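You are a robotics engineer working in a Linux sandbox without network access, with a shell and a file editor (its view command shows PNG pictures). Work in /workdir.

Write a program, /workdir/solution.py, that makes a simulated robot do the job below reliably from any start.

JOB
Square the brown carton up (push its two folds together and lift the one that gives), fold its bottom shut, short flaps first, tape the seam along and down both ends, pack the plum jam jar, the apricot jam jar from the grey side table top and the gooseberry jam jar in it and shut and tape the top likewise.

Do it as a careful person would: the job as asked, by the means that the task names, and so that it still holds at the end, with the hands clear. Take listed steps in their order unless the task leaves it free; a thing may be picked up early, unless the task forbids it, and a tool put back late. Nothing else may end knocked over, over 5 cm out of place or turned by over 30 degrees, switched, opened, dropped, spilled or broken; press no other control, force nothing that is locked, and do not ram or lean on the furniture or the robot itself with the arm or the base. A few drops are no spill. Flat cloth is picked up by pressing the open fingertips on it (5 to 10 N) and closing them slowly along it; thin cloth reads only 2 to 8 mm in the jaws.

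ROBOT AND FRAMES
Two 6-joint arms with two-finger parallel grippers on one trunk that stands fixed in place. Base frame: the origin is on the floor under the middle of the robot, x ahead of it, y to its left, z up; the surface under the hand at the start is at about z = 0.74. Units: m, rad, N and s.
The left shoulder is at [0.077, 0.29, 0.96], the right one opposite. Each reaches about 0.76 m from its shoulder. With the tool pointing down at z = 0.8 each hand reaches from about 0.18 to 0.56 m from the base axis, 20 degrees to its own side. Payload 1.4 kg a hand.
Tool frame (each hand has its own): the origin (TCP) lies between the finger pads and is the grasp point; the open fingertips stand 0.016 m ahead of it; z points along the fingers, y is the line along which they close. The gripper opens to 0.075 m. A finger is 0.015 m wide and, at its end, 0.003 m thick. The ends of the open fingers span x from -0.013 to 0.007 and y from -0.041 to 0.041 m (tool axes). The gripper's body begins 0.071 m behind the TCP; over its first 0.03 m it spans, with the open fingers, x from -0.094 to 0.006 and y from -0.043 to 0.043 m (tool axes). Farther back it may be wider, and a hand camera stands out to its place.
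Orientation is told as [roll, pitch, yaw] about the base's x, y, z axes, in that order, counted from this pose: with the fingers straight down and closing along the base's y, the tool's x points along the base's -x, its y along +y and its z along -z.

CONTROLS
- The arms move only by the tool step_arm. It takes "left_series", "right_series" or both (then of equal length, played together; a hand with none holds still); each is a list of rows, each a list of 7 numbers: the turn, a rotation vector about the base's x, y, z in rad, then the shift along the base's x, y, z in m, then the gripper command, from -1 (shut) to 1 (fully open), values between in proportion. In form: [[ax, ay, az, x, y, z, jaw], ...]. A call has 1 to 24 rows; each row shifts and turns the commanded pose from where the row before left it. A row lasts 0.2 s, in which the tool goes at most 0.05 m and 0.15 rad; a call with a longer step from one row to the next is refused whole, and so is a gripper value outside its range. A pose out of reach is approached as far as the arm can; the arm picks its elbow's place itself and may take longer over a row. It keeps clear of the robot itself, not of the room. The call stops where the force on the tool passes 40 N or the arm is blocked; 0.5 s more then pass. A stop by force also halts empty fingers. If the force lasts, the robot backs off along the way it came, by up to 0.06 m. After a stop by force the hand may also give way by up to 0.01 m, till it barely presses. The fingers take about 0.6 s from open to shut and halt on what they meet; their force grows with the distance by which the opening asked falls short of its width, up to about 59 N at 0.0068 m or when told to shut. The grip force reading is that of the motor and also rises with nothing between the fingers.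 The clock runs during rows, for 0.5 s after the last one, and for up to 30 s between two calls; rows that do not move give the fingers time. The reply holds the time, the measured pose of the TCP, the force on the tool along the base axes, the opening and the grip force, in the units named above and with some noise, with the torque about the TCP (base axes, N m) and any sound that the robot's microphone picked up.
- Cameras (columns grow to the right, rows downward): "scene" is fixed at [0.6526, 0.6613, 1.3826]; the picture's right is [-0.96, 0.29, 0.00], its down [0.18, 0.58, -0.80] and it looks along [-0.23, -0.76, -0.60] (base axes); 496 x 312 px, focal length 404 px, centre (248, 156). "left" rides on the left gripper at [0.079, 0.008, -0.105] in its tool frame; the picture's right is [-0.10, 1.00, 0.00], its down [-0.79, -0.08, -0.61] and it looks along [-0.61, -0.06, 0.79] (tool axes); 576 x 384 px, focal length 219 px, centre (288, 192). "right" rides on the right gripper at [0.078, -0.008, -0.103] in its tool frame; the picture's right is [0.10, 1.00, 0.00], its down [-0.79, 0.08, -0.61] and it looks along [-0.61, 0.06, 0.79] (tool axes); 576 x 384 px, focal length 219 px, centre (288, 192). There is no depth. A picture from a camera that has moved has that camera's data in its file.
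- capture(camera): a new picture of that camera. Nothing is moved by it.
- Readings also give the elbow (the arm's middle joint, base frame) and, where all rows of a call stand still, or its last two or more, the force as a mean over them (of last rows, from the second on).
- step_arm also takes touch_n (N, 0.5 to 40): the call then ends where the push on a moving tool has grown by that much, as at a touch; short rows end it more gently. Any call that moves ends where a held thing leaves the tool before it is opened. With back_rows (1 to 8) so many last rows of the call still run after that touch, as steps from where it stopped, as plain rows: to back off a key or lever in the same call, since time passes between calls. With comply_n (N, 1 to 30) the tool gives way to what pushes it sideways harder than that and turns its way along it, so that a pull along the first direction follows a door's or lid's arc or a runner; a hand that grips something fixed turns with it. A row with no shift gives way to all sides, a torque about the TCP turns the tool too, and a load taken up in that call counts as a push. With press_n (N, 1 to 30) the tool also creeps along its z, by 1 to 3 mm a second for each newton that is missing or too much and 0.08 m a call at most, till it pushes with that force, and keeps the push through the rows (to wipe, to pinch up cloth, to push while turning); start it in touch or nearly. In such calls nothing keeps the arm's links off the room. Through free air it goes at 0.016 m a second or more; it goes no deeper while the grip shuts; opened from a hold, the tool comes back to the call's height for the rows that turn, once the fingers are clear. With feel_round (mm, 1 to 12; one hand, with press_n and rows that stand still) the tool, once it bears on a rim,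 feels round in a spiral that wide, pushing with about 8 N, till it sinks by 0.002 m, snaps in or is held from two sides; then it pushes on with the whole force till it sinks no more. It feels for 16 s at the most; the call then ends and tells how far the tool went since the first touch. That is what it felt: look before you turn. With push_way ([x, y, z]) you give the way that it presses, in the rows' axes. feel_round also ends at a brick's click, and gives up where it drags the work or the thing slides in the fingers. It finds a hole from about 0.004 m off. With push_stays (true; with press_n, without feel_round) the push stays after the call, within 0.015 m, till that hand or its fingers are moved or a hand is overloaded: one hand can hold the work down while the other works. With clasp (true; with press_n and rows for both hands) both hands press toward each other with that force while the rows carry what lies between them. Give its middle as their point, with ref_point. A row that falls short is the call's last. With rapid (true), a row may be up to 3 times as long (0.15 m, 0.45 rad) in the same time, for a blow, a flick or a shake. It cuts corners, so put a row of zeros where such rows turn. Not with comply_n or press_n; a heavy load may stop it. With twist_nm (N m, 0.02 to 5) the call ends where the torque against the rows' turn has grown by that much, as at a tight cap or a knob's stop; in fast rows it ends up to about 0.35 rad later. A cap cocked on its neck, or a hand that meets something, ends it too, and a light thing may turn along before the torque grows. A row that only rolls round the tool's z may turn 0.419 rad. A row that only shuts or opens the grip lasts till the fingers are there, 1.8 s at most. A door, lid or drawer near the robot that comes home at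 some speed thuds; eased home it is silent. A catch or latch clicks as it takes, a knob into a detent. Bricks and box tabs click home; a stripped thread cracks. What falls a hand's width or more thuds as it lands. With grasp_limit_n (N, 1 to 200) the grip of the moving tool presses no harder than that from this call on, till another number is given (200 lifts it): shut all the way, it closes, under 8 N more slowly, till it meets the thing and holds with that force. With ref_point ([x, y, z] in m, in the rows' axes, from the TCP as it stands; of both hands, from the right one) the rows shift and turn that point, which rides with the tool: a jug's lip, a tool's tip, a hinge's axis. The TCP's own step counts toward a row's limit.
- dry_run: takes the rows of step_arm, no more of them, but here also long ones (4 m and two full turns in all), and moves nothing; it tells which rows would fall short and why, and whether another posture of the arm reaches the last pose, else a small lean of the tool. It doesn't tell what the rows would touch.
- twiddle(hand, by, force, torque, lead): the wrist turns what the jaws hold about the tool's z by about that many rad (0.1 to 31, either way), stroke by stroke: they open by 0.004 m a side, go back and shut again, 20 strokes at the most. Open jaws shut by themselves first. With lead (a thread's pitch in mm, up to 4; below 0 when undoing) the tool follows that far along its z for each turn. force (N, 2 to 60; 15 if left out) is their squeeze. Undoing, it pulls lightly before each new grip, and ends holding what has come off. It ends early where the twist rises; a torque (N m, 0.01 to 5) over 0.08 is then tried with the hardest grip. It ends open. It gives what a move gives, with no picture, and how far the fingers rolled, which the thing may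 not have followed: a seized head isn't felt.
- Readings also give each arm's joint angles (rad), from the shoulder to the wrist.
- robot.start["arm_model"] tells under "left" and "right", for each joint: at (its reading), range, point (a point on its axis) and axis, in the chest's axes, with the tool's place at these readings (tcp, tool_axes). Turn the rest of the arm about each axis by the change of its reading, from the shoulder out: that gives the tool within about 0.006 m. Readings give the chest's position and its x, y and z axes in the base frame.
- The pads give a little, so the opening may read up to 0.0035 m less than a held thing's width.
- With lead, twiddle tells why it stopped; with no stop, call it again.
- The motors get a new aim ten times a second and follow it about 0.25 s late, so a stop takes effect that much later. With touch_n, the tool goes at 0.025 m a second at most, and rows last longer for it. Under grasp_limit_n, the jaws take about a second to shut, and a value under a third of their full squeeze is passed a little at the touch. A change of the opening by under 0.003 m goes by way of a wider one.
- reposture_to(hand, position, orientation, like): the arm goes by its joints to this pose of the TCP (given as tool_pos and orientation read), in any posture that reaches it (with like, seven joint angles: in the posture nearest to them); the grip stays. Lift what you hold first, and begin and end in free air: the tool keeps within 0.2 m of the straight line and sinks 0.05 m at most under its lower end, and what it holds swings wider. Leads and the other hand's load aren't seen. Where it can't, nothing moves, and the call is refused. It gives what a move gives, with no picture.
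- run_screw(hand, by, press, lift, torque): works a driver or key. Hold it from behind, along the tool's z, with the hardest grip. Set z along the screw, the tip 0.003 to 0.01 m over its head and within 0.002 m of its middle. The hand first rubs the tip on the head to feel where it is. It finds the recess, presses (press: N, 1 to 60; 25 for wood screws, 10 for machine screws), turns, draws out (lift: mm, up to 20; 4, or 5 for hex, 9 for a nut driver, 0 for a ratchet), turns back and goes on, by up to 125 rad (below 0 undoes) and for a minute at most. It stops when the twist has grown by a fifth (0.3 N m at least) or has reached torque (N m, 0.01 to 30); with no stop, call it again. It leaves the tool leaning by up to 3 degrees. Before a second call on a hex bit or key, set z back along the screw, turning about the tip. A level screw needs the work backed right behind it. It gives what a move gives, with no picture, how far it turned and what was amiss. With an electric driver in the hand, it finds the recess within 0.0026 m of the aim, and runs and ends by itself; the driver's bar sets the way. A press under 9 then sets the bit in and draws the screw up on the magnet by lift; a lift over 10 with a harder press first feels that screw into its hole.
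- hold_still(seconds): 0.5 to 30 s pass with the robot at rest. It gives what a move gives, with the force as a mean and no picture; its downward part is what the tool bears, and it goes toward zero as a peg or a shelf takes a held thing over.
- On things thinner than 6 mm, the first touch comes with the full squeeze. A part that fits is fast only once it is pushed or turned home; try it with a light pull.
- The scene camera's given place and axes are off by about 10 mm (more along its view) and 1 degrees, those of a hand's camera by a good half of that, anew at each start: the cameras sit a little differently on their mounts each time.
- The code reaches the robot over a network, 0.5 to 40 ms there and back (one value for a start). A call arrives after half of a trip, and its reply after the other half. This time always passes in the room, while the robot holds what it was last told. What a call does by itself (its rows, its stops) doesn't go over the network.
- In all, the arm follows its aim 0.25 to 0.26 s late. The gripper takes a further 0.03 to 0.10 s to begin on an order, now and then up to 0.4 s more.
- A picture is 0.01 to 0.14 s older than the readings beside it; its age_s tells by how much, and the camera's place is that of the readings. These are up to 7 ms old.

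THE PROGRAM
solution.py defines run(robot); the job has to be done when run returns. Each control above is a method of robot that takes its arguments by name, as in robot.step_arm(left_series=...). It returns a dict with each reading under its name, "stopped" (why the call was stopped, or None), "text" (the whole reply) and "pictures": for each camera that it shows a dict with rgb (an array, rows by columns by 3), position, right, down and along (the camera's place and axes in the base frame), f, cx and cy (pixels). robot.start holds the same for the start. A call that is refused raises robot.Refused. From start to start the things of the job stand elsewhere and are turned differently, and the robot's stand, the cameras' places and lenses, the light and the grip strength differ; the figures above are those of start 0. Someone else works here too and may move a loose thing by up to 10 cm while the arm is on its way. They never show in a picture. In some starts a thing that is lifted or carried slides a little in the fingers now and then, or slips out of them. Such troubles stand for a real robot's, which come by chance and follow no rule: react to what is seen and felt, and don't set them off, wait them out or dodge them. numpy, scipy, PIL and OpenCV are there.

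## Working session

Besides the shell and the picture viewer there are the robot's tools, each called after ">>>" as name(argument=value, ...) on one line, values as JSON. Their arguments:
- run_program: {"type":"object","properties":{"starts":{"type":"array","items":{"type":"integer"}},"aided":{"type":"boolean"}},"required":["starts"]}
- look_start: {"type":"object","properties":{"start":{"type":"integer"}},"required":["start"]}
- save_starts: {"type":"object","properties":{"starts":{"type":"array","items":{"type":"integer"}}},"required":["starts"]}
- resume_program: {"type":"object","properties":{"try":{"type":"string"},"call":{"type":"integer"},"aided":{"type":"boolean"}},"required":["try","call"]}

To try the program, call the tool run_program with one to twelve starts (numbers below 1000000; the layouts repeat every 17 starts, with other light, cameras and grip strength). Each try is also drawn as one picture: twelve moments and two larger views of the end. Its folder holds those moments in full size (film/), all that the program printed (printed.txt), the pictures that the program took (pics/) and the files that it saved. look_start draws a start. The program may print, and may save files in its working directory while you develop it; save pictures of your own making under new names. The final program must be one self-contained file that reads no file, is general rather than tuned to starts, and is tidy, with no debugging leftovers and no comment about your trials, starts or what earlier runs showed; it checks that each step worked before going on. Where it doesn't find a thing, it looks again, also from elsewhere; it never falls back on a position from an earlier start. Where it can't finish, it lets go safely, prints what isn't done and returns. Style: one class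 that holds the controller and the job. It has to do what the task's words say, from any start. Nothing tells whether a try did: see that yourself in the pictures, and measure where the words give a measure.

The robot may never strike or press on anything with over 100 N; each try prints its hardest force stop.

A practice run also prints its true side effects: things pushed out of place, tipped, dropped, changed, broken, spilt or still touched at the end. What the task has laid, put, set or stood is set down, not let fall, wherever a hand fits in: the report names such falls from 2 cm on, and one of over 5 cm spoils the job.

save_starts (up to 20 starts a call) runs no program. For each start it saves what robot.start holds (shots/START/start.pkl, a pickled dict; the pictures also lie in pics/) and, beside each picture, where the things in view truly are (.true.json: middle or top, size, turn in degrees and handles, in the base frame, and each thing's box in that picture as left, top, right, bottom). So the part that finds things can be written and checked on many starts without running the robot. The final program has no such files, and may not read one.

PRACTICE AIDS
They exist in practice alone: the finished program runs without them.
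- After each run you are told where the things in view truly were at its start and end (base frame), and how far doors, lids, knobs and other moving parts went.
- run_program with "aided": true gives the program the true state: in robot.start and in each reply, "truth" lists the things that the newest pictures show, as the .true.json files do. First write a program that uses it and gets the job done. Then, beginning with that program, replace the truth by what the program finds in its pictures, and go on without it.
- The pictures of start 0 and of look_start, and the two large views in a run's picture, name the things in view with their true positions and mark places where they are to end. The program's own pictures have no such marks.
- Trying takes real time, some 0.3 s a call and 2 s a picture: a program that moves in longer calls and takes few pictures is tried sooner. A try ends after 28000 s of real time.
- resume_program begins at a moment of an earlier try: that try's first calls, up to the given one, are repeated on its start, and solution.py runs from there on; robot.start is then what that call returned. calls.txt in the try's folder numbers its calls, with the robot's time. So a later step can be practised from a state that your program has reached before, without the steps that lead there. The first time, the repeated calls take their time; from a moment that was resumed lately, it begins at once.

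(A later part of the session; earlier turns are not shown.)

View /workdir/v/f44.png

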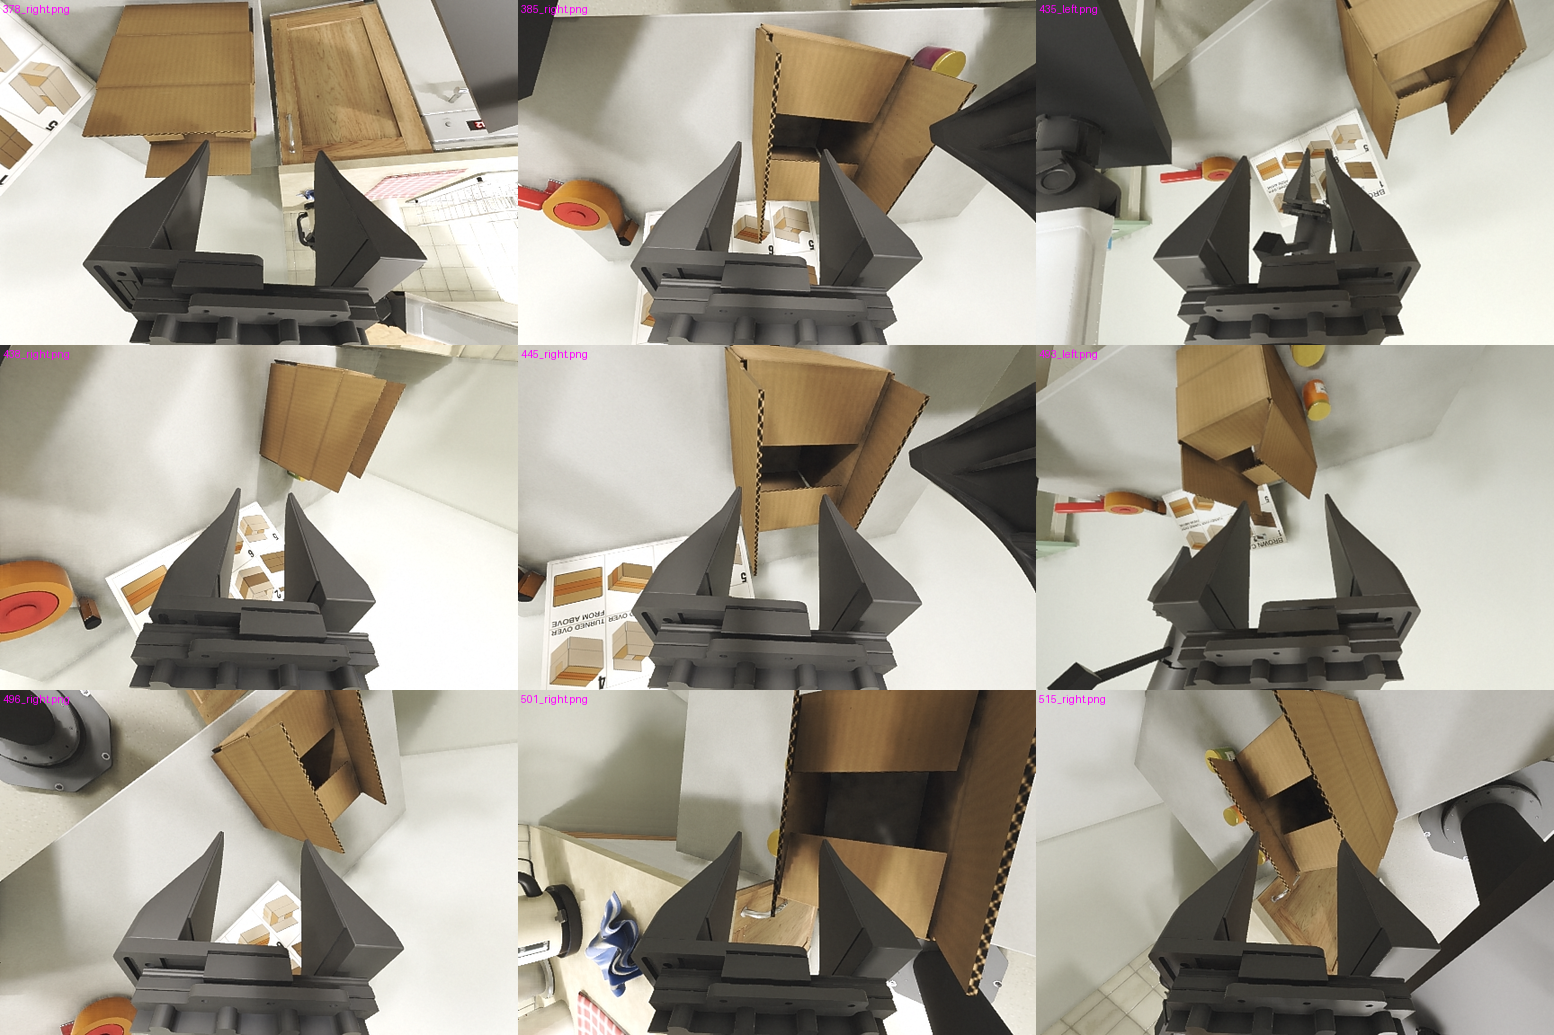

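```bash
cd /workdir; cat src/c_motion.py
```

```text
class Unfinished(Exception):
    """A step of the job could not be done."""


class Slipped(Unfinished):
    """A thing is not where the hand had it or went for it."""


class CartonPacker:
    """Squares, tapes, packs and shuts the carton with two soft arms, their cameras and a tape gun."""

    def __init__(self, robot):
        self.robot = robot
        self.reply = robot.start
        self.random = np.random.default_rng(0)
        self.errors = {h: ERROR_MEAN.copy() for h in HANDS}
        self.sent = {h: self.read_pose(h) for h in HANDS}
        self.aim = {h: self.joints(h) for h in HANDS}
        self.jaw = {h: 1.0 for h in HANDS}
        self.slack = {h: np.zeros(6) for h in HANDS}
        self.trim = {h: np.zeros(6) for h in HANDS}
        self.push = {h: np.zeros(3) for h in HANDS}
        self.held = {h: None for h in HANDS}
        self.mount, self.lens, self.heard, self.idle = {}, {}, set(), set()
        for h in HANDS:
            (p, R), view = self.read_pose(h), self.raw_view(robot.start, h)
            self.mount[h] = R.T @ (view['place'] - p), R.T @ view['axes']
            self.lens[h] = {key: view[key] for key in ('name', 'f', 'centre')}
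        self.obstacles, self.jars, self.packed, self.taped = {}, {}, set(), set()
        self.gun = self.leaflet = self.edge = self.strip = self.station = None
        self.origin, self.axes, self.opening, self.flaps = None, None, FLAT, {}
        self.square = self.tumbled = False

    # ------------------------------------------------------------ readings

    def read_pose(self, hand):
        R = Rotation.from_euler('xyz', self.reply[hand + '_orientation']).as_matrix() @ np.diag([-1.0, 1, -1])
        return np.array(self.reply[hand + '_tool_pos'], float), R

    def joints(self, hand):
        return solve_arm(hand, *self.read_pose(hand))

    def pose(self, hand):
        return true_pose(hand, self.joints(hand), self.errors[hand])

    def aimed(self, hand):
        return true_pose(hand, self.aim[hand], self.errors[hand])

    def posture(self, hand, p, R):
        return readings_for(hand, p, R, self.errors[hand])

    def width(self, hand):
        return self.reply[hand + '_width']

    def working_point(self, hand):
        return (self.held[hand] or {}).get('point', TIP)

    def load_torque(self, hand, q):
        held = self.held[hand]
        return joint_torque(hand, q, held['weight'] * UP, held['middle']) if held else np.zeros(6)

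    def lag(self, hand, point=None):
        """How far a point of the hand is from its aim."""
        (p, R), (goal, G), point = self.pose(hand), self.aimed(hand), self.working_point(hand) if point is None else point
        return goal + G @ point - p - R @ point

    def missing_push(self, hand):
        """The force with which the soft joints would make up for the fingertips' lag."""
        levers = np.array([joint_torque(hand, self.aim[hand], axis, TIP) for axis in np.eye(3)])
        return np.linalg.solve(levers / STIFFNESS @ levers.T + 0.001 * np.eye(3), self.lag(hand))

    def exerted(self, hand, point=None):
        """The force that the hand exerts at a point, from how far its joints give."""
        q, point = self.joints(hand), self.working_point(hand) if point is None else point
        give = solve_arm(hand, *self.sent[hand]) - q - self.slack[hand] * FRICTION - self.load_torque(hand, q) / STIFFNESS
        levers = np.array([joint_torque(hand, q, axis, point) for axis in np.eye(3)]).T
        noise = STIFFNESS * FRICTION
        return np.linalg.lstsq(levers / noise[:, None], give * STIFFNESS / noise, rcond=None)[0]

    # ------------------------------------------------------------ moving

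    def command(self, hand, q, push):
        """The pose to ask for so that the soft joints come to q, given friction, load and push."""
        torque = joint_torque(hand, q, push, self.working_point(hand)) + self.load_torque(hand, q)
        give = torque / STIFFNESS + self.slack[hand] * FRICTION + self.trim[hand]
        p, R = chain(hand, np.array([q, q + give]))[:2]
        q = q + give / max(1, np.linalg.norm(p[1] - p[0]) / 0.095, np.linalg.norm(rotvec(R[1] @ R[0].T)) / 0.31, *np.abs(give) / 0.18)
        return chain(hand, np.clip(q, LIMITS[:, 0] + 0.002, LIMITS[:, 1] - 0.002))[:2]

    def play(self, tracks, jaws=None, pushes=None):
        """Take the hands through postures, one a row, while their pushes change evenly to the given ones."""
        start, goals, count = dict(self.push), {h: [] for h in HANDS}, max(map(len, tracks.values()))
        self.jaw.update(jaws or {})
        self.push.update(pushes or {})
        for h in HANDS:
            for i, q in enumerate(tracks.get(h, [self.aim[h]] * count)):
                step, self.aim[h] = q - self.aim[h], q
                self.slack[h] = np.clip(self.slack[h] + step / 0.002, -1, 1)
                self.trim[h] = self.trim[h] * np.exp(-np.abs(step) / 0.15)
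                goals[h].append(self.command(h, q, start[h] + (self.push[h] - start[h]) * (i + 1) / count))
        try:
            self.send(goals)
        except Unfinished:
            for h in tracks:
                self.aim[h], self.slack[h], self.trim[h], self.push[h] = self.joints(h), np.zeros(6), np.zeros(6), np.zeros(3)
            raise

    def send(self, goals):
        """Ask for the poses in turn. The move goes on if a flap slips from between the fingers, or, more gently, if a press was too hard."""
        while goals['left']:
            rows, asked, steps = {h: [] for h in HANDS}, [], 0
            while len(rows['left']) < 24 and steps < len(goals['left']):
                legs = {h: (rotvec(goals[h][steps][1] @ self.sent[h][1].T), goals[h][steps][0] - self.sent[h][0]) for h in HANDS}
                parts = int(max(max(np.linalg.norm(a) / 0.148, np.linalg.norm(d) / 0.049) for a, d in legs.values())) + 1
                for h, (a, d) in legs.items():
                    rows[h].append([float(x) for x in (*a / parts, *d / parts, self.jaw[h])])
                    self.sent[h] = self.sent[h][0] + d / parts, turn(a / parts) @ self.sent[h][1]
                asked.append(dict(self.sent))
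                steps += parts == 1
            self.reply = self.robot.step_arm(left_series=rows['left'], right_series=rows['right'])
            self.heard.update(re.findall(r'\w+', ' '.join(re.findall(r'heard: (.*)', self.reply['text']))))
            why, short = self.reply['stopped'], dict(re.findall(r'(\w+) hand out of reach\D*(\d+)', self.reply['text']))
            if short and not why:
                self.sent = asked[min(map(int, short.values())) - 1]
                self.sent.update({h: self.command(h, self.joints(h), self.push[h]) for h in short})
                if max(np.linalg.norm(goals[h][-1][0] - self.sent[h][0]) for h in HANDS) < 0.012:
                    return
                raise Unfinished(f'the {" and ".join(short)} hand fell short of its aim')
            if why:
                self.sent = {h: self.read_pose(h) for h in HANDS}
                stop = re.search(r'row (\d+) \((\w+) hand\): the (held thing left|arm was blocked)', why)
                if not stop or ('blocked' in why and (np.linalg.norm(self.push[stop[2]]) < 8 or self.held[stop[2]])):
                    raise Unfinished(f'a move was cut short: {why}')
                hand, steps = stop[2], min(steps, int(stop[1])) - 1
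                if self.held[hand]:
                    raise Slipped(f'the {self.let_go(hand)} slipped out of the fingers')
                if 'blocked' in why:
                    here, facing = self.sent[hand]
                    self.push[hand] = 0.75 * self.push[hand]
                    goals[hand] = [(p + 0.2 * (here - p), turn(0.2 * rotvec(facing @ R.T)) @ R) for p, R in goals[hand]]
            goals = {h: poses[max(steps, 0):] for h, poses in goals.items()}

    def go(self, step=0.02, swing=0.1, jaws=None, pushes=None, rest=0, **paths):
        """Move one hand or both along straight pieces through their lists of poses (p, R)."""
        tracks = {h: [] for h in paths}
        now = {h: self.aimed(h) for h in paths}
        for poses in zip(*paths.values()):
            legs = {h: (p - now[h][0], rotvec(R @ now[h][1].T)) for h, (p, R) in zip(paths, poses)}
            count = int(max(max(np.linalg.norm(d) / step, np.linalg.norm(a) / swing) for d, a in legs.values())) + 1
            share = np.arange(1, count + 1)[:, None] / count
            for (h, (d, a)), pose in zip(legs.items(), poses):
                tracks[h] += list(self.posture(h, now[h][0] + share * d, turn(share * a) @ now[h][1]))
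                now[h] = pose
        for h, track in tracks.items():
            if joint_margin(np.array(track)).min() < -0.05:
                raise Unfinished(f'the {h} arm does not reach that far')
            track += track[-1:] * rest
        self.play(tracks, jaws, pushes)

    def shift(self, hand, by, **options):
        p, R = self.aimed(hand)
        self.go(**{hand: [(p + by, R)]}, **options)

    def stay(self, rows=1, jaws=None, pushes=None):
        hands = list({**(jaws or {}), **(pushes or {})}) or HANDS
        self.play({h: [self.aim[h]] * rows for h in hands}, jaws, pushes)

    def settle(self, *hands, within=0.001, tries=4):
        """Work off what the joints' friction leaves of the way."""
        for _ in range(tries):
            late = [h for h in hands if np.linalg.norm(self.pose(h)[0] - self.aimed(h)[0]) > within]
            if not late:
                return
            for h in late:
                miss = self.aim[h] - self.joints(h)
                way = np.where(np.abs(miss) > 0.001, np.sign(miss), 0)
                onward = way * self.slack[h] > 0.9
                self.trim[h] = np.clip(self.trim[h] + np.where(onward, miss, 0.3 * miss), -0.05, 0.05)
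                self.slack[h] = np.where(way == 0, self.slack[h], way)
            self.play({h: [self.aim[h]] for h in late})

    def take_up(self, hand, name, weight, middle, point, balls):
        """Count a gripped thing as part of the hand; its middle, working point and balls are given in tool axes."""
        self.held[hand] = {'name': name, 'weight': weight, 'middle': middle, 'point': point, 'balls': np.reshape(balls, (-1, 4)),
                           'rest': self.aimed(hand), 'obstacle': self.obstacles.pop(name, None)}

    def let_go(self, hand):
        """Count a held thing as back where it was taken. Returns its name."""
        held, self.held[hand] = self.held[hand], None
        if held['obstacle']:
            self.obstacles[held['name']] = held['obstacle']
        return held['name']

    def release(self, hand, width):
        self.let_go(hand)
        self.stay(2, jaws={hand: -1.0})
        self.stay(4, jaws={hand: jaw_for(width)})

    def put_back(self, hand):
        p, R = self.held[hand]['rest']
        self.travel(hand, p + 0.05 * UP, R)
        self.go(**{hand: [(p + 0.001 * UP, R)]}, step=0.006)
        self.release(hand, min(self.width(hand) + 0.032, 0.075))
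        self.shift(hand, 0.06 * UP)

    def withdraw(self, hand):
        """Let go of what is pinched and draw the hand out of the thick of things."""
        if not self.held[hand] and 0.001 < self.width(hand) < 0.056:
            self.stay(4, jaws={hand: jaw_for(min(self.width(hand) + 0.03, 0.075))})
        p, R = self.aimed(hand)
        ways = np.array([back * -R[:, 2] + up * UP for back, up in product((0, 0.02, 0.04), (0.005, 0.025, 0.045))])
        q = self.posture(hand, p + ways[:, None] * vec(0.5, 1)[:, None], np.broadcast_to(R, (len(ways), 2, 3, 3)))
        score = np.minimum(self.room(hand, q), 0.03).sum(1) + 0.1 * np.linalg.norm(ways, axis=1) - (joint_margin(q).min(1) < 0)
        if score.max() > -0.5:
            self.shift(hand, ways[score.argmax()], step=0.008)

    # ------------------------------------------------------------ keeping clear

    def balls(self, hand, q, width=None):
        """Centres and radii of balls round the forearm, the hand and what it holds."""
        width = self.width(hand) if width is None else width
        p, R = true_pose(hand, q, self.errors[hand])
        points = chain(hand, q + self.errors[hand][:6])[2]
        shape = hand_balls(hand, width)
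        shape = np.vstack([[(-0.003, s * (width / 2 + 0.002), 0.007, 0.009) for s in (-1, 1)], shape])
        if self.held[hand]:
            shape = np.vstack([shape, self.held[hand]['balls']])
        elbow, knuckle, wrist = (points[..., i, None, :] for i in (2, 3, 4))
        arm = [elbow + np.linspace(0, 1, 6)[:, None] * (knuckle - elbow), (knuckle + wrist) / 2]
        centres = np.concatenate([p[..., None, :] + shape[:, :3] @ np.swapaxes(R, -1, -2)] + arm, -2)
        return centres, np.r_[shape[:, 3], [0.04] * 6, 0.045]

    def carton_distance(self, P, flaps=None):
        Q, panels = (P - self.origin) @ self.axes, carton_panels(self.opening, {**self.flaps, **(flaps or {})})
        return np.minimum.reduce([box_distance((Q - origin) @ axes, low, high) for origin, axes, low, high in panels.values()])

    def robot_distance(self, P, hand):
        """Distance from the trunk and from one arm."""
        centres, sizes = self.balls(hand, self.aim[hand])
        square = np.sum(P * P, -1)[..., None] - 2 * P @ centres.T + np.sum(centres ** 2, -1)
        return np.minimum(trunk_distance(P) + 0.01, (np.sqrt(np.maximum(square, 0)) - sizes).min(-1) - 0.01)

    def trunk_room(self, hand, q, width):
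        """The room between the hand and the trunk, truly or as the robot reckons it from its readings, whichever is less."""
        shape = hand_balls(hand, width)
        return np.minimum(*((trunk_distance(p[..., None, :] + shape[:, :3] @ np.swapaxes(R, -1, -2)) - shape[:, 3]).min(-1)
                            for p, R in (chain(hand, q)[:2], true_pose(hand, q, self.errors[hand]))))

    def gaps(self, hand, q, width=None, ignore=(), other=None, tips=True, flaps=None):
        """The free room round the arm at each posture, by obstacle. The other arm and the flaps may be given as they will be."""
        P, radii = self.balls(hand, q, width)
        if not tips:
            P, radii = P[..., 2:, :], radii[2:]
        room = {'table': P[..., 2] - TABLE, 'trunk': trunk_distance(P)}
        room.update({name: distance(P) for name, distance in self.obstacles.items() if name not in ignore})
        if self.origin is not None and 'carton' not in ignore:
            room['carton'] = self.carton_distance(P, flaps)
        if 'arm' not in ignore:
            centres, sizes = self.balls(OTHER[hand], self.aim[OTHER[hand]] if other is None else other)
            square = np.sum(P * P, -1)[..., None] - 2 * P @ np.swapaxes(centres, -1, -2) + np.sum(centres ** 2, -1)[..., None, :]
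            sizes = sizes + 0.025 * (sizes > 0.039)
            room['arm'] = (np.sqrt(np.maximum(square, 0)) - sizes).min(-1) - 0.008 - 0.025 * (radii > 0.039)
        return {name: (distance - radii).min(-1) for name, distance in room.items()}

    def room(self, hand, q, **options):
        return np.minimum.reduce(list(self.gaps(hand, q, **options).values()))

    def route(self, hand, goal, width, ignore=()):
        """Postures that lead to the goal through free air, or None. Two trees of ways grow till they meet."""
        start = self.aim[hand]
        ends = self.gaps(hand, np.array([start, goal]), width, ignore)

        def advance(a, b, wanted):
            q = np.linspace(a, b, int(np.abs(b - a).max() / 0.04) + 2)
            near = [np.abs(q - end).max(1) * 2 * wanted - 0.002 for end in (start, goal)]
            free = np.all([gap >= np.minimum(wanted * BERTH.get(name, 1), np.minimum(ends[name][0] + near[0], ends[name][1] + near[1]))
                           for name, gap in self.gaps(hand, q, width, ignore).items()], 0)
            return b if free.all() else q[max(free.argmin() - 2, 0)]

        def grow(tree, target, wanted):
            way = min(tree, key=lambda way: np.abs(way[-1] - target).max())
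            reached = advance(way[-1], target, wanted)
            if np.abs(reached - way[-1]).max() > 0.05:
                tree.append(way + [reached])
            return way + [reached]

        def shorten(way, wanted):
            way = way[:1] + [q for a, b in zip(way, way[1:]) for q in np.linspace(a, b, int(np.abs(b - a).max() / 0.2) + 2)[1:]]
            stops = [0]
            while stops[-1] < len(way) - 1:
                stops.append(next(k for k in range(len(way) - 1, stops[-1], -1)
                                  if k == stops[-1] + 1 or advance(way[stops[-1]], way[k], wanted) is way[k]))
            return [way[k] for k in stops]

        trees, target = [[[start]], [[goal]]], start
        for attempt in range(3000):
            side, wanted, spread = attempt % 2, 0.025 if attempt < 200 else 0.012 if attempt < 1000 else 0.006, self.random.uniform(0.1, 0.7)
            if attempt:
                base = trees[side][self.random.integers(len(trees[side]))][-1]
                target = base + self.random.uniform(0, 0.5) * ((goal, start)[side] - base)
                p = true_pose(hand, target, self.errors[hand])[0] + spread * (self.random.normal(size=3) * 0.12 + 0.2 * UP)
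                target = self.posture(hand, p, true_pose(hand, target + 0.4 * spread * self.random.normal(size=6), self.errors[hand])[1])
                if joint_margin(target) < 0.03 or p[2] > 1.1:
                    continue
            out = grow(trees[side], target, wanted)
            back = grow(trees[1 - side], out[-1], wanted)
            if back[-1] is out[-1]:
                way = (out + back[-2::-1])[::1 - 2 * side]
                for _ in range(4 if attempt else 0):
                    way = shorten(way, wanted)[::-1]
                return way[1:]
        return None

    def travel(self, hand, p, R, jaw=None, ignore=()):
        """Bring a hand to a pose through free air. The other hand makes way if it is idle."""
        jaw, goal = self.jaw[hand] if jaw is None else jaw, self.posture(hand, p, R)
        self.idle.discard(hand)
        if OTHER[hand] in self.idle and self.gaps(hand, goal, 0.075)['arm'] < 0.025:
            self.park(OTHER[hand])
        if jaw < self.jaw[hand] - 0.6:
            self.stay(2, jaws={hand: jaw})
        width = self.width(hand) if self.held[hand] else max(self.width(hand), (jaw + 1) * 0.0375)
        stops = self.route(hand, goal, width, ignore)
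        if stops is None and OTHER[hand] in self.idle:
            self.park(OTHER[hand])
            stops = self.route(hand, goal, width, ignore)
        if stops is None:
            raise Unfinished(f'the {hand} arm finds no free way')
        track, pace = [], 0.07 if self.held[hand] else 0.1
        for a, b in zip([self.aim[hand]] + stops, stops):
            track += list(np.linspace(a, b, int(np.abs(b - a).max() / pace) + 2)[1:])
        if len(track) > 2:
            track[-1:] = [0.35 * track[-2] + 0.65 * track[-1], 0.1 * track[-2] + 0.9 * track[-1], track[-1]]
        self.play({hand: track}, {hand: jaw})

    def best(self, hand, p, R, cost, width=0.0, enough=0.02, **options):
        """Of candidates (rows), each a series of poses (columns), the one with most reach and room at least cost:
        its score and its number, which is None if there is none."""
        q = self.posture(hand, p, np.broadcast_to(R, p.shape + (3,)))
        margin = joint_margin(q).min(1)
        score = 2 * np.minimum(margin, 0.3) - cost
        order = [i for i in np.argsort(-score) if margin[i] > 0.03]
        best = (-np.inf, None)
        for first in range(0, len(order), 100):
            batch = np.array(order[first:first + 100])
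            if score[batch[0]] + 1 < best[0]:
                break
            room = self.room(hand, q[batch], width=width, **options).min(1)
            total = np.where(room > -0.003, score[batch] + np.where(room > 0, np.minimum(room / enough, 1), 500 * room - 1), -np.inf)
            best = max(best, (total.max(), batch[total.argmax()]), key=lambda b: b[0])
        return best

    def choose(self, what, *candidates, **options):
        i = self.best(*candidates, **options)[1]
        if i is None:
            raise Unfinished(f'{what} is out of reach')
        return i

    def park(self, hand):
        self.travel(hand, vec(0.27, -0.42 * SIDE[hand], 0.99), frame(-UP, x=-X))

    # ------------------------------------------------------------ looking

    @staticmethod
    def raw_view(reply, name):
        picture = reply['pictures'][name]
        left, _, right = np.linalg.svd(np.column_stack([picture[k] for k in ('right', 'down', 'along')]))
        return {'name': name, 'rgb': np.asarray(picture['rgb']), 'place': np.array(picture['position'], float),
                'axes': left @ right, 'f': picture['f'], 'centre': vec(picture['cx'], picture['cy'])}

    def placed(self, view, errors):
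        """The view with its camera where it truly is, given its arm's errors."""
        p, R = true_pose(view['name'], view['q'], errors)
        place, axes = self.mount[view['name']]
        return {**view, 'place': p + R @ (place + errors[6:9]), 'axes': R @ turn(errors[9:12]) @ axes,
                'f': view['lens'] * (1 + errors[22])}

    def look(self, name):
        if name in HANDS:
            self.play({name: [self.aim[name]]})
        view = coloured(self.raw_view(self.robot.capture(camera=name), name))
        if name not in HANDS:
            return self.unmasked(view)
        place, axes = self.mount[name]
        R = view['axes'] @ axes.T
        view.update(q=solve_arm(name, view['place'] - R @ place, R), width=self.width(name), lens=view['f'])
        return self.unmasked(self.placed(view, self.errors[name]))

    def viewpoints(self, hand, target, distances, count=3000, steep=0.5):
        """Tool poses, in reach and in free air, from which the hand's camera has the target in its clear half."""
        draw = self.random.uniform
        R = leaning(draw(-np.pi, np.pi, count), 1.4 * np.sqrt(draw(0, 1, count)), draw(-np.pi, np.pi, count))
        sight = spin(R, unit(np.stack([draw(-0.35, -0.15, count), draw(-0.3, 0.3, count), np.ones(count)], 1)))
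        p = target - sight * draw(*distances, count)[:, None] - R @ self.mount[hand][0]
        q = self.posture(hand, p, R)
        good = np.nonzero((joint_margin(q) > 0.12) & (sight[:, 2] < -steep))[0][:count // 12]
        good = good[self.room(hand, q[good], width=0.075) > 0.03]
        return p[good], R[good], q[good]

    def flat_edges(self, view, origin, axes, reach):
        """Marks of the flat carton that show in a view: their numbers, where they show and their normals."""
        points, outward, slot = flat_marks()
        pixels, normals = edge_normals(view, origin + points @ axes.T, np.cross(UP, outward) @ axes.T, outward @ axes.T)
        found, drop = steepest_drop(view['warm'], pixels, normals, reach)
        inside, outside = sample(view['warm'], found - 2 * normals), sample(view['grey'], found + 3.5 * normals)
        good = in_sight(view, pixels) & (drop > 0.12 * inside) & (inside > 35) & np.where(slot, reach < 4, outside > 70)
        return np.nonzero(good)[0], (found - 0.55 * normals)[good], normals[good]

    def calibrate(self, views, reaches=(24, 12, 6, 3, 2)):
        """Fit both arms' errors and the flat carton's place to views of the carton and of the fingertips."""
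        points = flat_marks()[0]
        tips = {h: fingertip_pixels([v for v in views if v['name'] == h]) for h in HANDS}
        apexes = np.array([(0.006, -0.0391, 0.016), (0.006, 0.0391, 0.016)])
        mean, spread = np.r_[ERROR_MEAN, ERROR_MEAN, 0, 0, 0], np.r_[ERROR_SPREAD, ERROR_SPREAD, 0.03, 0.03, 0.1]

        def unpack(z):
            x = mean + z * spread
            return {'left': x[:23], 'right': x[23:46]}, self.origin + np.r_[x[46:48], 0], turn(x[48] * UP) @ self.axes

        def misses(z, marks):
            errors, origin, axes = unpack(z)
            return [np.sum((project(self.placed(v, errors[v['name']]), origin + points[i] @ axes.T) - at) * n, 1)
                    for v, (i, at, n) in zip(views, marks)]

        def residuals(z, marks, scale):
            errors, parts = unpack(z)[0], [z, 0.35 * softened(np.concatenate(misses(z, marks)), scale)]
            for h in HANDS:
                view = self.placed(next(v for v in views if v['name'] == h), errors[h])
                p, R = true_pose(h, view['q'], errors[h])
                if tips[h] is not None:
                    parts.append((project(view, p + apexes @ R.T) - tips[h]).ravel() / 0.3)
            return np.concatenate(parts)

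        z = np.zeros(len(mean))
        for reach in reaches:
            errors, origin, axes = unpack(z)
            marks = [self.flat_edges(self.placed(v, errors[v['name']]), origin, axes, reach) for v in views]
            z = least_squares(residuals, z, args=(marks, max(0.5, reach / 6)), max_nfev=6).x
        agreeing = [np.sum(np.abs(m) < 1) for m in misses(z, marks)]
        self.errors, self.origin, self.axes = unpack(z)
        return agreeing

    def survey(self, hand, count):
        """Views of the flat carton from postures as unlike as can be."""
        p, R, q = self.viewpoints(hand, self.origin - 0.07 * self.axes[:, 0], (0.22, 0.36), count=6000)
        taken = [self.aim[hand]]
        for _ in range(count):
            taken.append(q[np.linalg.norm((q[:, None] - taken) * (2, 2, 2, 1.5, 1.5, 0.7), axis=2).min(1).argmax()])
        views = []
        for goal in sorted(taken[1:], key=lambda g: g[5]):
            self.travel(hand, *true_pose(hand, goal, self.errors[hand]), jaw=1.0)
            views.append(self.look(hand))
        return views

    def look_at(self, hand, points, earlier=(), facing=None):
        """A view of some points from a handy place that shows most of them, and not as the earlier views do."""
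        target = points.mean(0)
        size = np.linalg.norm(points - target, axis=1).max()
        p, R, q = self.viewpoints(hand, target, (0.19 + 0.5 * size, 0.27 + size), count=6000)
        if not len(q):
            return self.look(hand)
        place = p + R @ self.mount[hand][0]
        view = {**self.lens[hand], 'place': place[:, None], 'axes': R @ self.mount[hand][1], 'width': self.width(hand)}
        lines = place[:, None] + np.linspace(0.1, 0.9, 7)[:, None, None, None] * (points - place[:, None])
        seen = in_sight(view, project(view, points)) & (self.robot_distance(lines, OTHER[hand]) > 0).all(0)
        score = seen.mean(1) - 0.08 * np.linalg.norm(q - self.aim[hand], axis=1)
        for other in earlier:
            score -= np.maximum(unit(place - target) @ unit(other['place'] - target) - 0.6, 0)
        if facing is not None:
            score += 3 * np.minimum(unit(place - target) @ facing, 0.5)
        self.travel(hand, p[score.argmax()], R[score.argmax()])
        self.idle.add(hand)
        return self.look(hand)

    def drag(self, what, point, by, angle, force, width, pinch=False):
        """Slide a thing under two fingertips. If they pinch a knob on it, they can also turn it."""
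        R = leaning(*grid(np.arange(-np.pi, np.pi, 0.15), (0.0, 0.25, 0.5), [0.0]))
        share = vec(0, 0, 0.5, 1, 1)[:, None]
        turns = turn(share * angle * UP) @ R[:, None]
        p = point + share * by + vec(0.035, 0, 0, 0, 0.035)[:, None] * UP - turns @ TIP
        plans = {h: self.best(h, p, turns, (10 if pinch else 3) * (1 + R[:, 2, 2]), width, tips=False, ignore=[what, 'arm']) for h in HANDS}
        hand = max(plans, key=lambda h: plans[h][0])
        if plans[hand][1] is None:
            raise Unfinished(f'the {what} is out of reach')
        path = list(zip(p[plans[hand][1]], turns[plans[hand][1]])); print('drag',what,hand,f(by,3),'%.2f'%angle,'score %.2f'%plans[hand][0])
        self.park(OTHER[hand])
        self.travel(hand, *path[0], jaw=jaw_for(width))
        (self.confirm_gun if pinch else self.confirm_carton)(hand)
        self.go(**{hand: path[1:2]}, step=0.006)
        self.stay(2, pushes={hand: -force * UP}); self.show(hand)
        self.stay(6 if pinch else 2, jaws={hand: -1.0} if pinch else None, pushes={hand: force * (0.4 * unit(by) - UP)}); self.show(hand)
        self.go(**{hand: path[2:4]}, step=0.006, swing=0.04, rest=1); self.show(hand)
        self.stay(4 if pinch else 2, jaws={hand: jaw_for(width)}, pushes={hand: np.zeros(3)})
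        self.go(**{hand: path[4:]}, step=0.012)
```

```bash
cd /workdir; grep -c "" runs/07[5-9]*/printed.txt runs/08*/printed.txt | wc -l; grep -E "come to rest|does not give|came down on" runs/0[678]*/printed.txt | cut -c1-150; cat build.py; ls bak | tail -8; cat src/z* 2>/dev/null; ls *.py
```

```text
71
runs/074_start0/printed.txt:!260 a flap does not give @strokes<fold_short<shut_and_tape
runs/074_start10/printed.txt:!239 a flap does not give @strokes<fold_short<shut_and_tape
runs/074_start10/printed.txt:!269 a flap does not give @strokes<fold_short<shut_and_tape
runs/074_start10/printed.txt:!299 a flap does not give @strokes<fold_short<shut_and_tape
runs/074_start13/printed.txt:!232 a flap does not give @strokes<fold_short<shut_and_tape
runs/074_start13/printed.txt:!337 a flap does not give @strokes<fold_long<shut_and_tape
runs/074_start2/printed.txt:!319 a flap does not give @strokes<fold_short<shut_and_tape
runs/074_start2/printed.txt:!358 a flap does not give @strokes<fold_short<shut_and_tape
runs/074_start4/printed.txt:!236 a flap does not give @strokes<fold_short<shut_and_tape
runs/074_start4/printed.txt:!274 a flap does not give @strokes<fold_short<shut_and_tape
runs/074_start5/printed.txt:!292 a flap does not give @strokes<fold_short<shut_and_tape
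runs/074_start5/printed.txt:!328 a flap does not give @strokes<fold_short<shut_and_tape
runs/076_start1/printed.txt:Stopped: a flap does not give. Not done: shutting and taping the top.
runs/076_start1/printed.txt:!818 a flap does not give @strokes<fold_short<shut_and_tape
runs/076_start1/printed.txt:!849 a flap does not give @strokes<fold_short<shut_and_tape
runs/076_start1/printed.txt:!884 a flap does not give @strokes<fold_short<shut_and_tape
runs/076_start1/printed.txt:!915 a flap does not give @strokes<fold_short<shut_and_tape
runs/076_start10/printed.txt:Stopped: a flap does not give. Not done: shutting and taping the bottom, turning the carton over, packing the 
runs/076_start10/printed.txt:!236 a flap does not give @strokes<fold_short<shut_and_tape
runs/076_start10/printed.txt:!274 a flap does not give @strokes<fold_short<shut_and_tape
runs/076_start10/printed.txt:!383 a flap does not give @strokes<fold_long<shut_and_tape
runs/076_start10/printed.txt:!494 a flap does not give @strokes<fold_long<shut_and_tape
runs/076_start13/printed.txt:Stopped: a flap does not give. Not done: shutting and taping the top.
runs/076_start13/printed.txt:!891 a flap does not give @strokes<fold_short<shut_and_tape
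runs/076_start13/printed.txt:!923 a flap does not give @strokes<fold_short<shut_and_tape
runs/076_start13/printed.txt:!955 a flap does not give @strokes<fold_short<shut_and_tape
runs/076_start13/printed.txt:!987 a flap does not give @strokes<fold_short<shut_and_tape
runs/076_start14/printed.txt:Stopped: a flap does not give. Not done: shutting and taping the top.
runs/076_start14/printed.txt:!592 a flap does not give @strokes<fold_long<shut_and_tape
runs/076_start14/printed.txt:!627 a flap does not give @strokes<fold_long<shut_and_tape
runs/076_start14/printed.txt:!673 a flap does not give @strokes<fold_short<shut_and_tape
runs/076_start14/printed.txt:!702 a flap does not give @strokes<fold_short<shut_and_tape
runs/076_start5/printed.txt:Stopped: a flap does not give. Not done: shutting and taping the top.
runs/076_start5/printed.txt:!621 a flap does not give @strokes<fold_short<shut_and_tape
runs/076_start5/printed.txt:!721 a flap does not give @strokes<fold_long<shut_and_tape
runs/076_start5/printed.txt:!757 a flap does not give @strokes<fold_long<shut_and_tape
runs/076_start5/printed.txt:!806 a flap does not give @strokes<fold_short<shut_and_tape
runs/076_start8/printed.txt:Stopped: a flap does not give. Not done: shutting and taping the bottom, turning the carton over, packing the 
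runs/076_start8/printed.txt:!250 a flap does not give @strokes<fold_short<shut_and_tape
runs/076_start8/printed.txt:!287 a flap does not give @strokes<fold_short<shut_and_tape
runs/076_start8/printed.txt:!320 a flap does not give @strokes<fold_short<shut_and_tape
runs/076_start8/printed.txt:!435 a flap does not give @strokes<fold_long<shut_and_tape
runs/076_start9/printed.txt:Stopped: a flap does not give. Not done: shutting and taping the bottom, turning the carton over, packing the 
runs/076_start9/printed.txt:!396 a flap does not give @strokes<fold_long<shut_and_tape
runs/076_start9/printed.txt:!442 a flap does not give @strokes<fold_long<shut_and_tape
runs/076_start9/printed.txt:!489 a flap does not give @strokes<fold_long<shut_and_tape
runs/077_start8/printed.txt:CRASH Unfinished('a flap does not give') fold_short:1495 strokes:1474 call 273
runs/079_start21/printed.txt:!770 a flap does not give @strokes<fold_long<shut_and_tape
runs/079_start23/printed.txt:Stopped: a flap does not give. Not done: shutting and taping the top.
runs/079_start23/printed.txt:!965 a flap does not give @strokes<fold_long<shut_and_tape
runs/079_start23/printed.txt:!1001 a flap does not give @strokes<fold_long<shut_and_tape
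runs/079_start23/printed.txt:!1151 a flap does not give @strokes<fold_long<shut_and_tape
runs/079_start27/printed.txt:!674 a flap does not give @strokes<fold_long<shut_and_tape
runs/079_start27/printed.txt:!798 a flap does not give @strokes<fold_long<shut_and_tape
runs/079_start27/printed.txt:!849 a flap does not give @strokes<fold_long<shut_and_tape
runs/079_start29/printed.txt:!839 a flap does not give @strokes<fold_long<shut_and_tape
runs/079_start31/printed.txt:!677 a flap does not give @strokes<fold_long<shut_and_tape
runs/088_start44/printed.txt:Trying again: the left hand did not come to rest on the shut flaps.
runs/088_start44/printed.txt:Trying again: a flap does not give.
runs/088_start64/printed.txt:Trying again: the left hand did not come to rest on the shut flaps.
runs/088_start64/printed.txt:Trying again: a flap does not give.
runs/088_start64/printed.txt:Trying again: a flap does not give.
runs/088_start64/printed.txt:Trying again: a flap does not give.
runs/088_start64/printed.txt:Stopped: a flap does not give. Not done: shutting and taping the bottom, turning the carton over, packing the plum jam ja
"""Concatenate src/*.py without the debugging statements."""
import ast,glob,sys,re
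text=''.join(open(f).read() for f in sorted(glob.glob('/workdir/src/*.py')))
def debug(n):
    s=ast.get_source_segment(text,n)
    if isinstance(n,ast.Expr):
        return bool(re.match(r"print\((?!f')|self\.(show|ck|spy|state|trouble|probe)\(|Taper\(",s))
    return isinstance(n,ast.Assign) and s.startswith('self.sure')
lines=text.split('\n')
nodes=[n for n in ast.walk(ast.parse(text)) if isinstance(n,ast.stmt) and isinstance(n,(ast.Expr,ast.Assign)) and debug(n)]
for n in sorted(nodes,key=lambda n:(n.lineno,n.col_offset),reverse=True):
    assert n.lineno==n.end_lineno
    l=lines[n.lineno-1]; a,b=l[:n.col_offset],l[n.end_col_offset:]
    if a.strip(): l=re.sub(r';\s*$','',a)+b
    else: l=a+re.sub(r'^;\s*','',b)
    lines[n.lineno-1]=l if l.strip() else None
out=open('/workdir/header.txt').read()+'\n'.join(l for l in lines if l is not None)
ast.parse(out)
for i,l in enumerate(out.split('\n')):
    if ';' in re.sub(r'""".*|#.*','',l) and not re.search(r'[a-z]; [a-z]',l) or re.search(r'\bLOG\b|\bf\(|self\.sure|Taper',l): print('?',i+1,l)
open(sys.argv[1] if len(sys.argv)>1 else '/workdir/solution.py','w').write(out)
print(len(out.split('\n')),'lines; longest',max(map(len,out.split('\n'))))
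src_0640
src_0700
src_081
src_084
src_085
src_087
src_2100
src_2340
all.py
an1.py
an2.py
an3.py
an4.py
an5.py
an6.py
an7.py
an8.py
body.py
build.py
data.py
dev.py
e1.py
e2.py
ed.py
lay.py
lib.py
lv.py
model.py
mont.py
off.py
ov.py
rd.py
solution.py
t1.py
t10.py
t11.py
t12.py
t13.py
t14.py
t15.py
t16.py
t17.py
t18.py
t19.py
t2.py
t20.py
t21.py
t22.py
t23.py
t24.py
t25.py
t26.py
t27.py
t28.py
t29.py
t3.py
t30.py
t31.py
t32.py
t33.py
t34.py
t35.py
t36.py
t37.py
t38.py
t39.py
t4.py
t40.py
t41.py
t42.py
t43.py
t44.py
t45.py
t46.py
t47.py
t48.py
t49.py
t5.py
t50.py
t51.py
t52.py
t53.py
t54.py
t6.py
t7.py
t8.py
t9.py
tips.py
viz.py
vw.py
```

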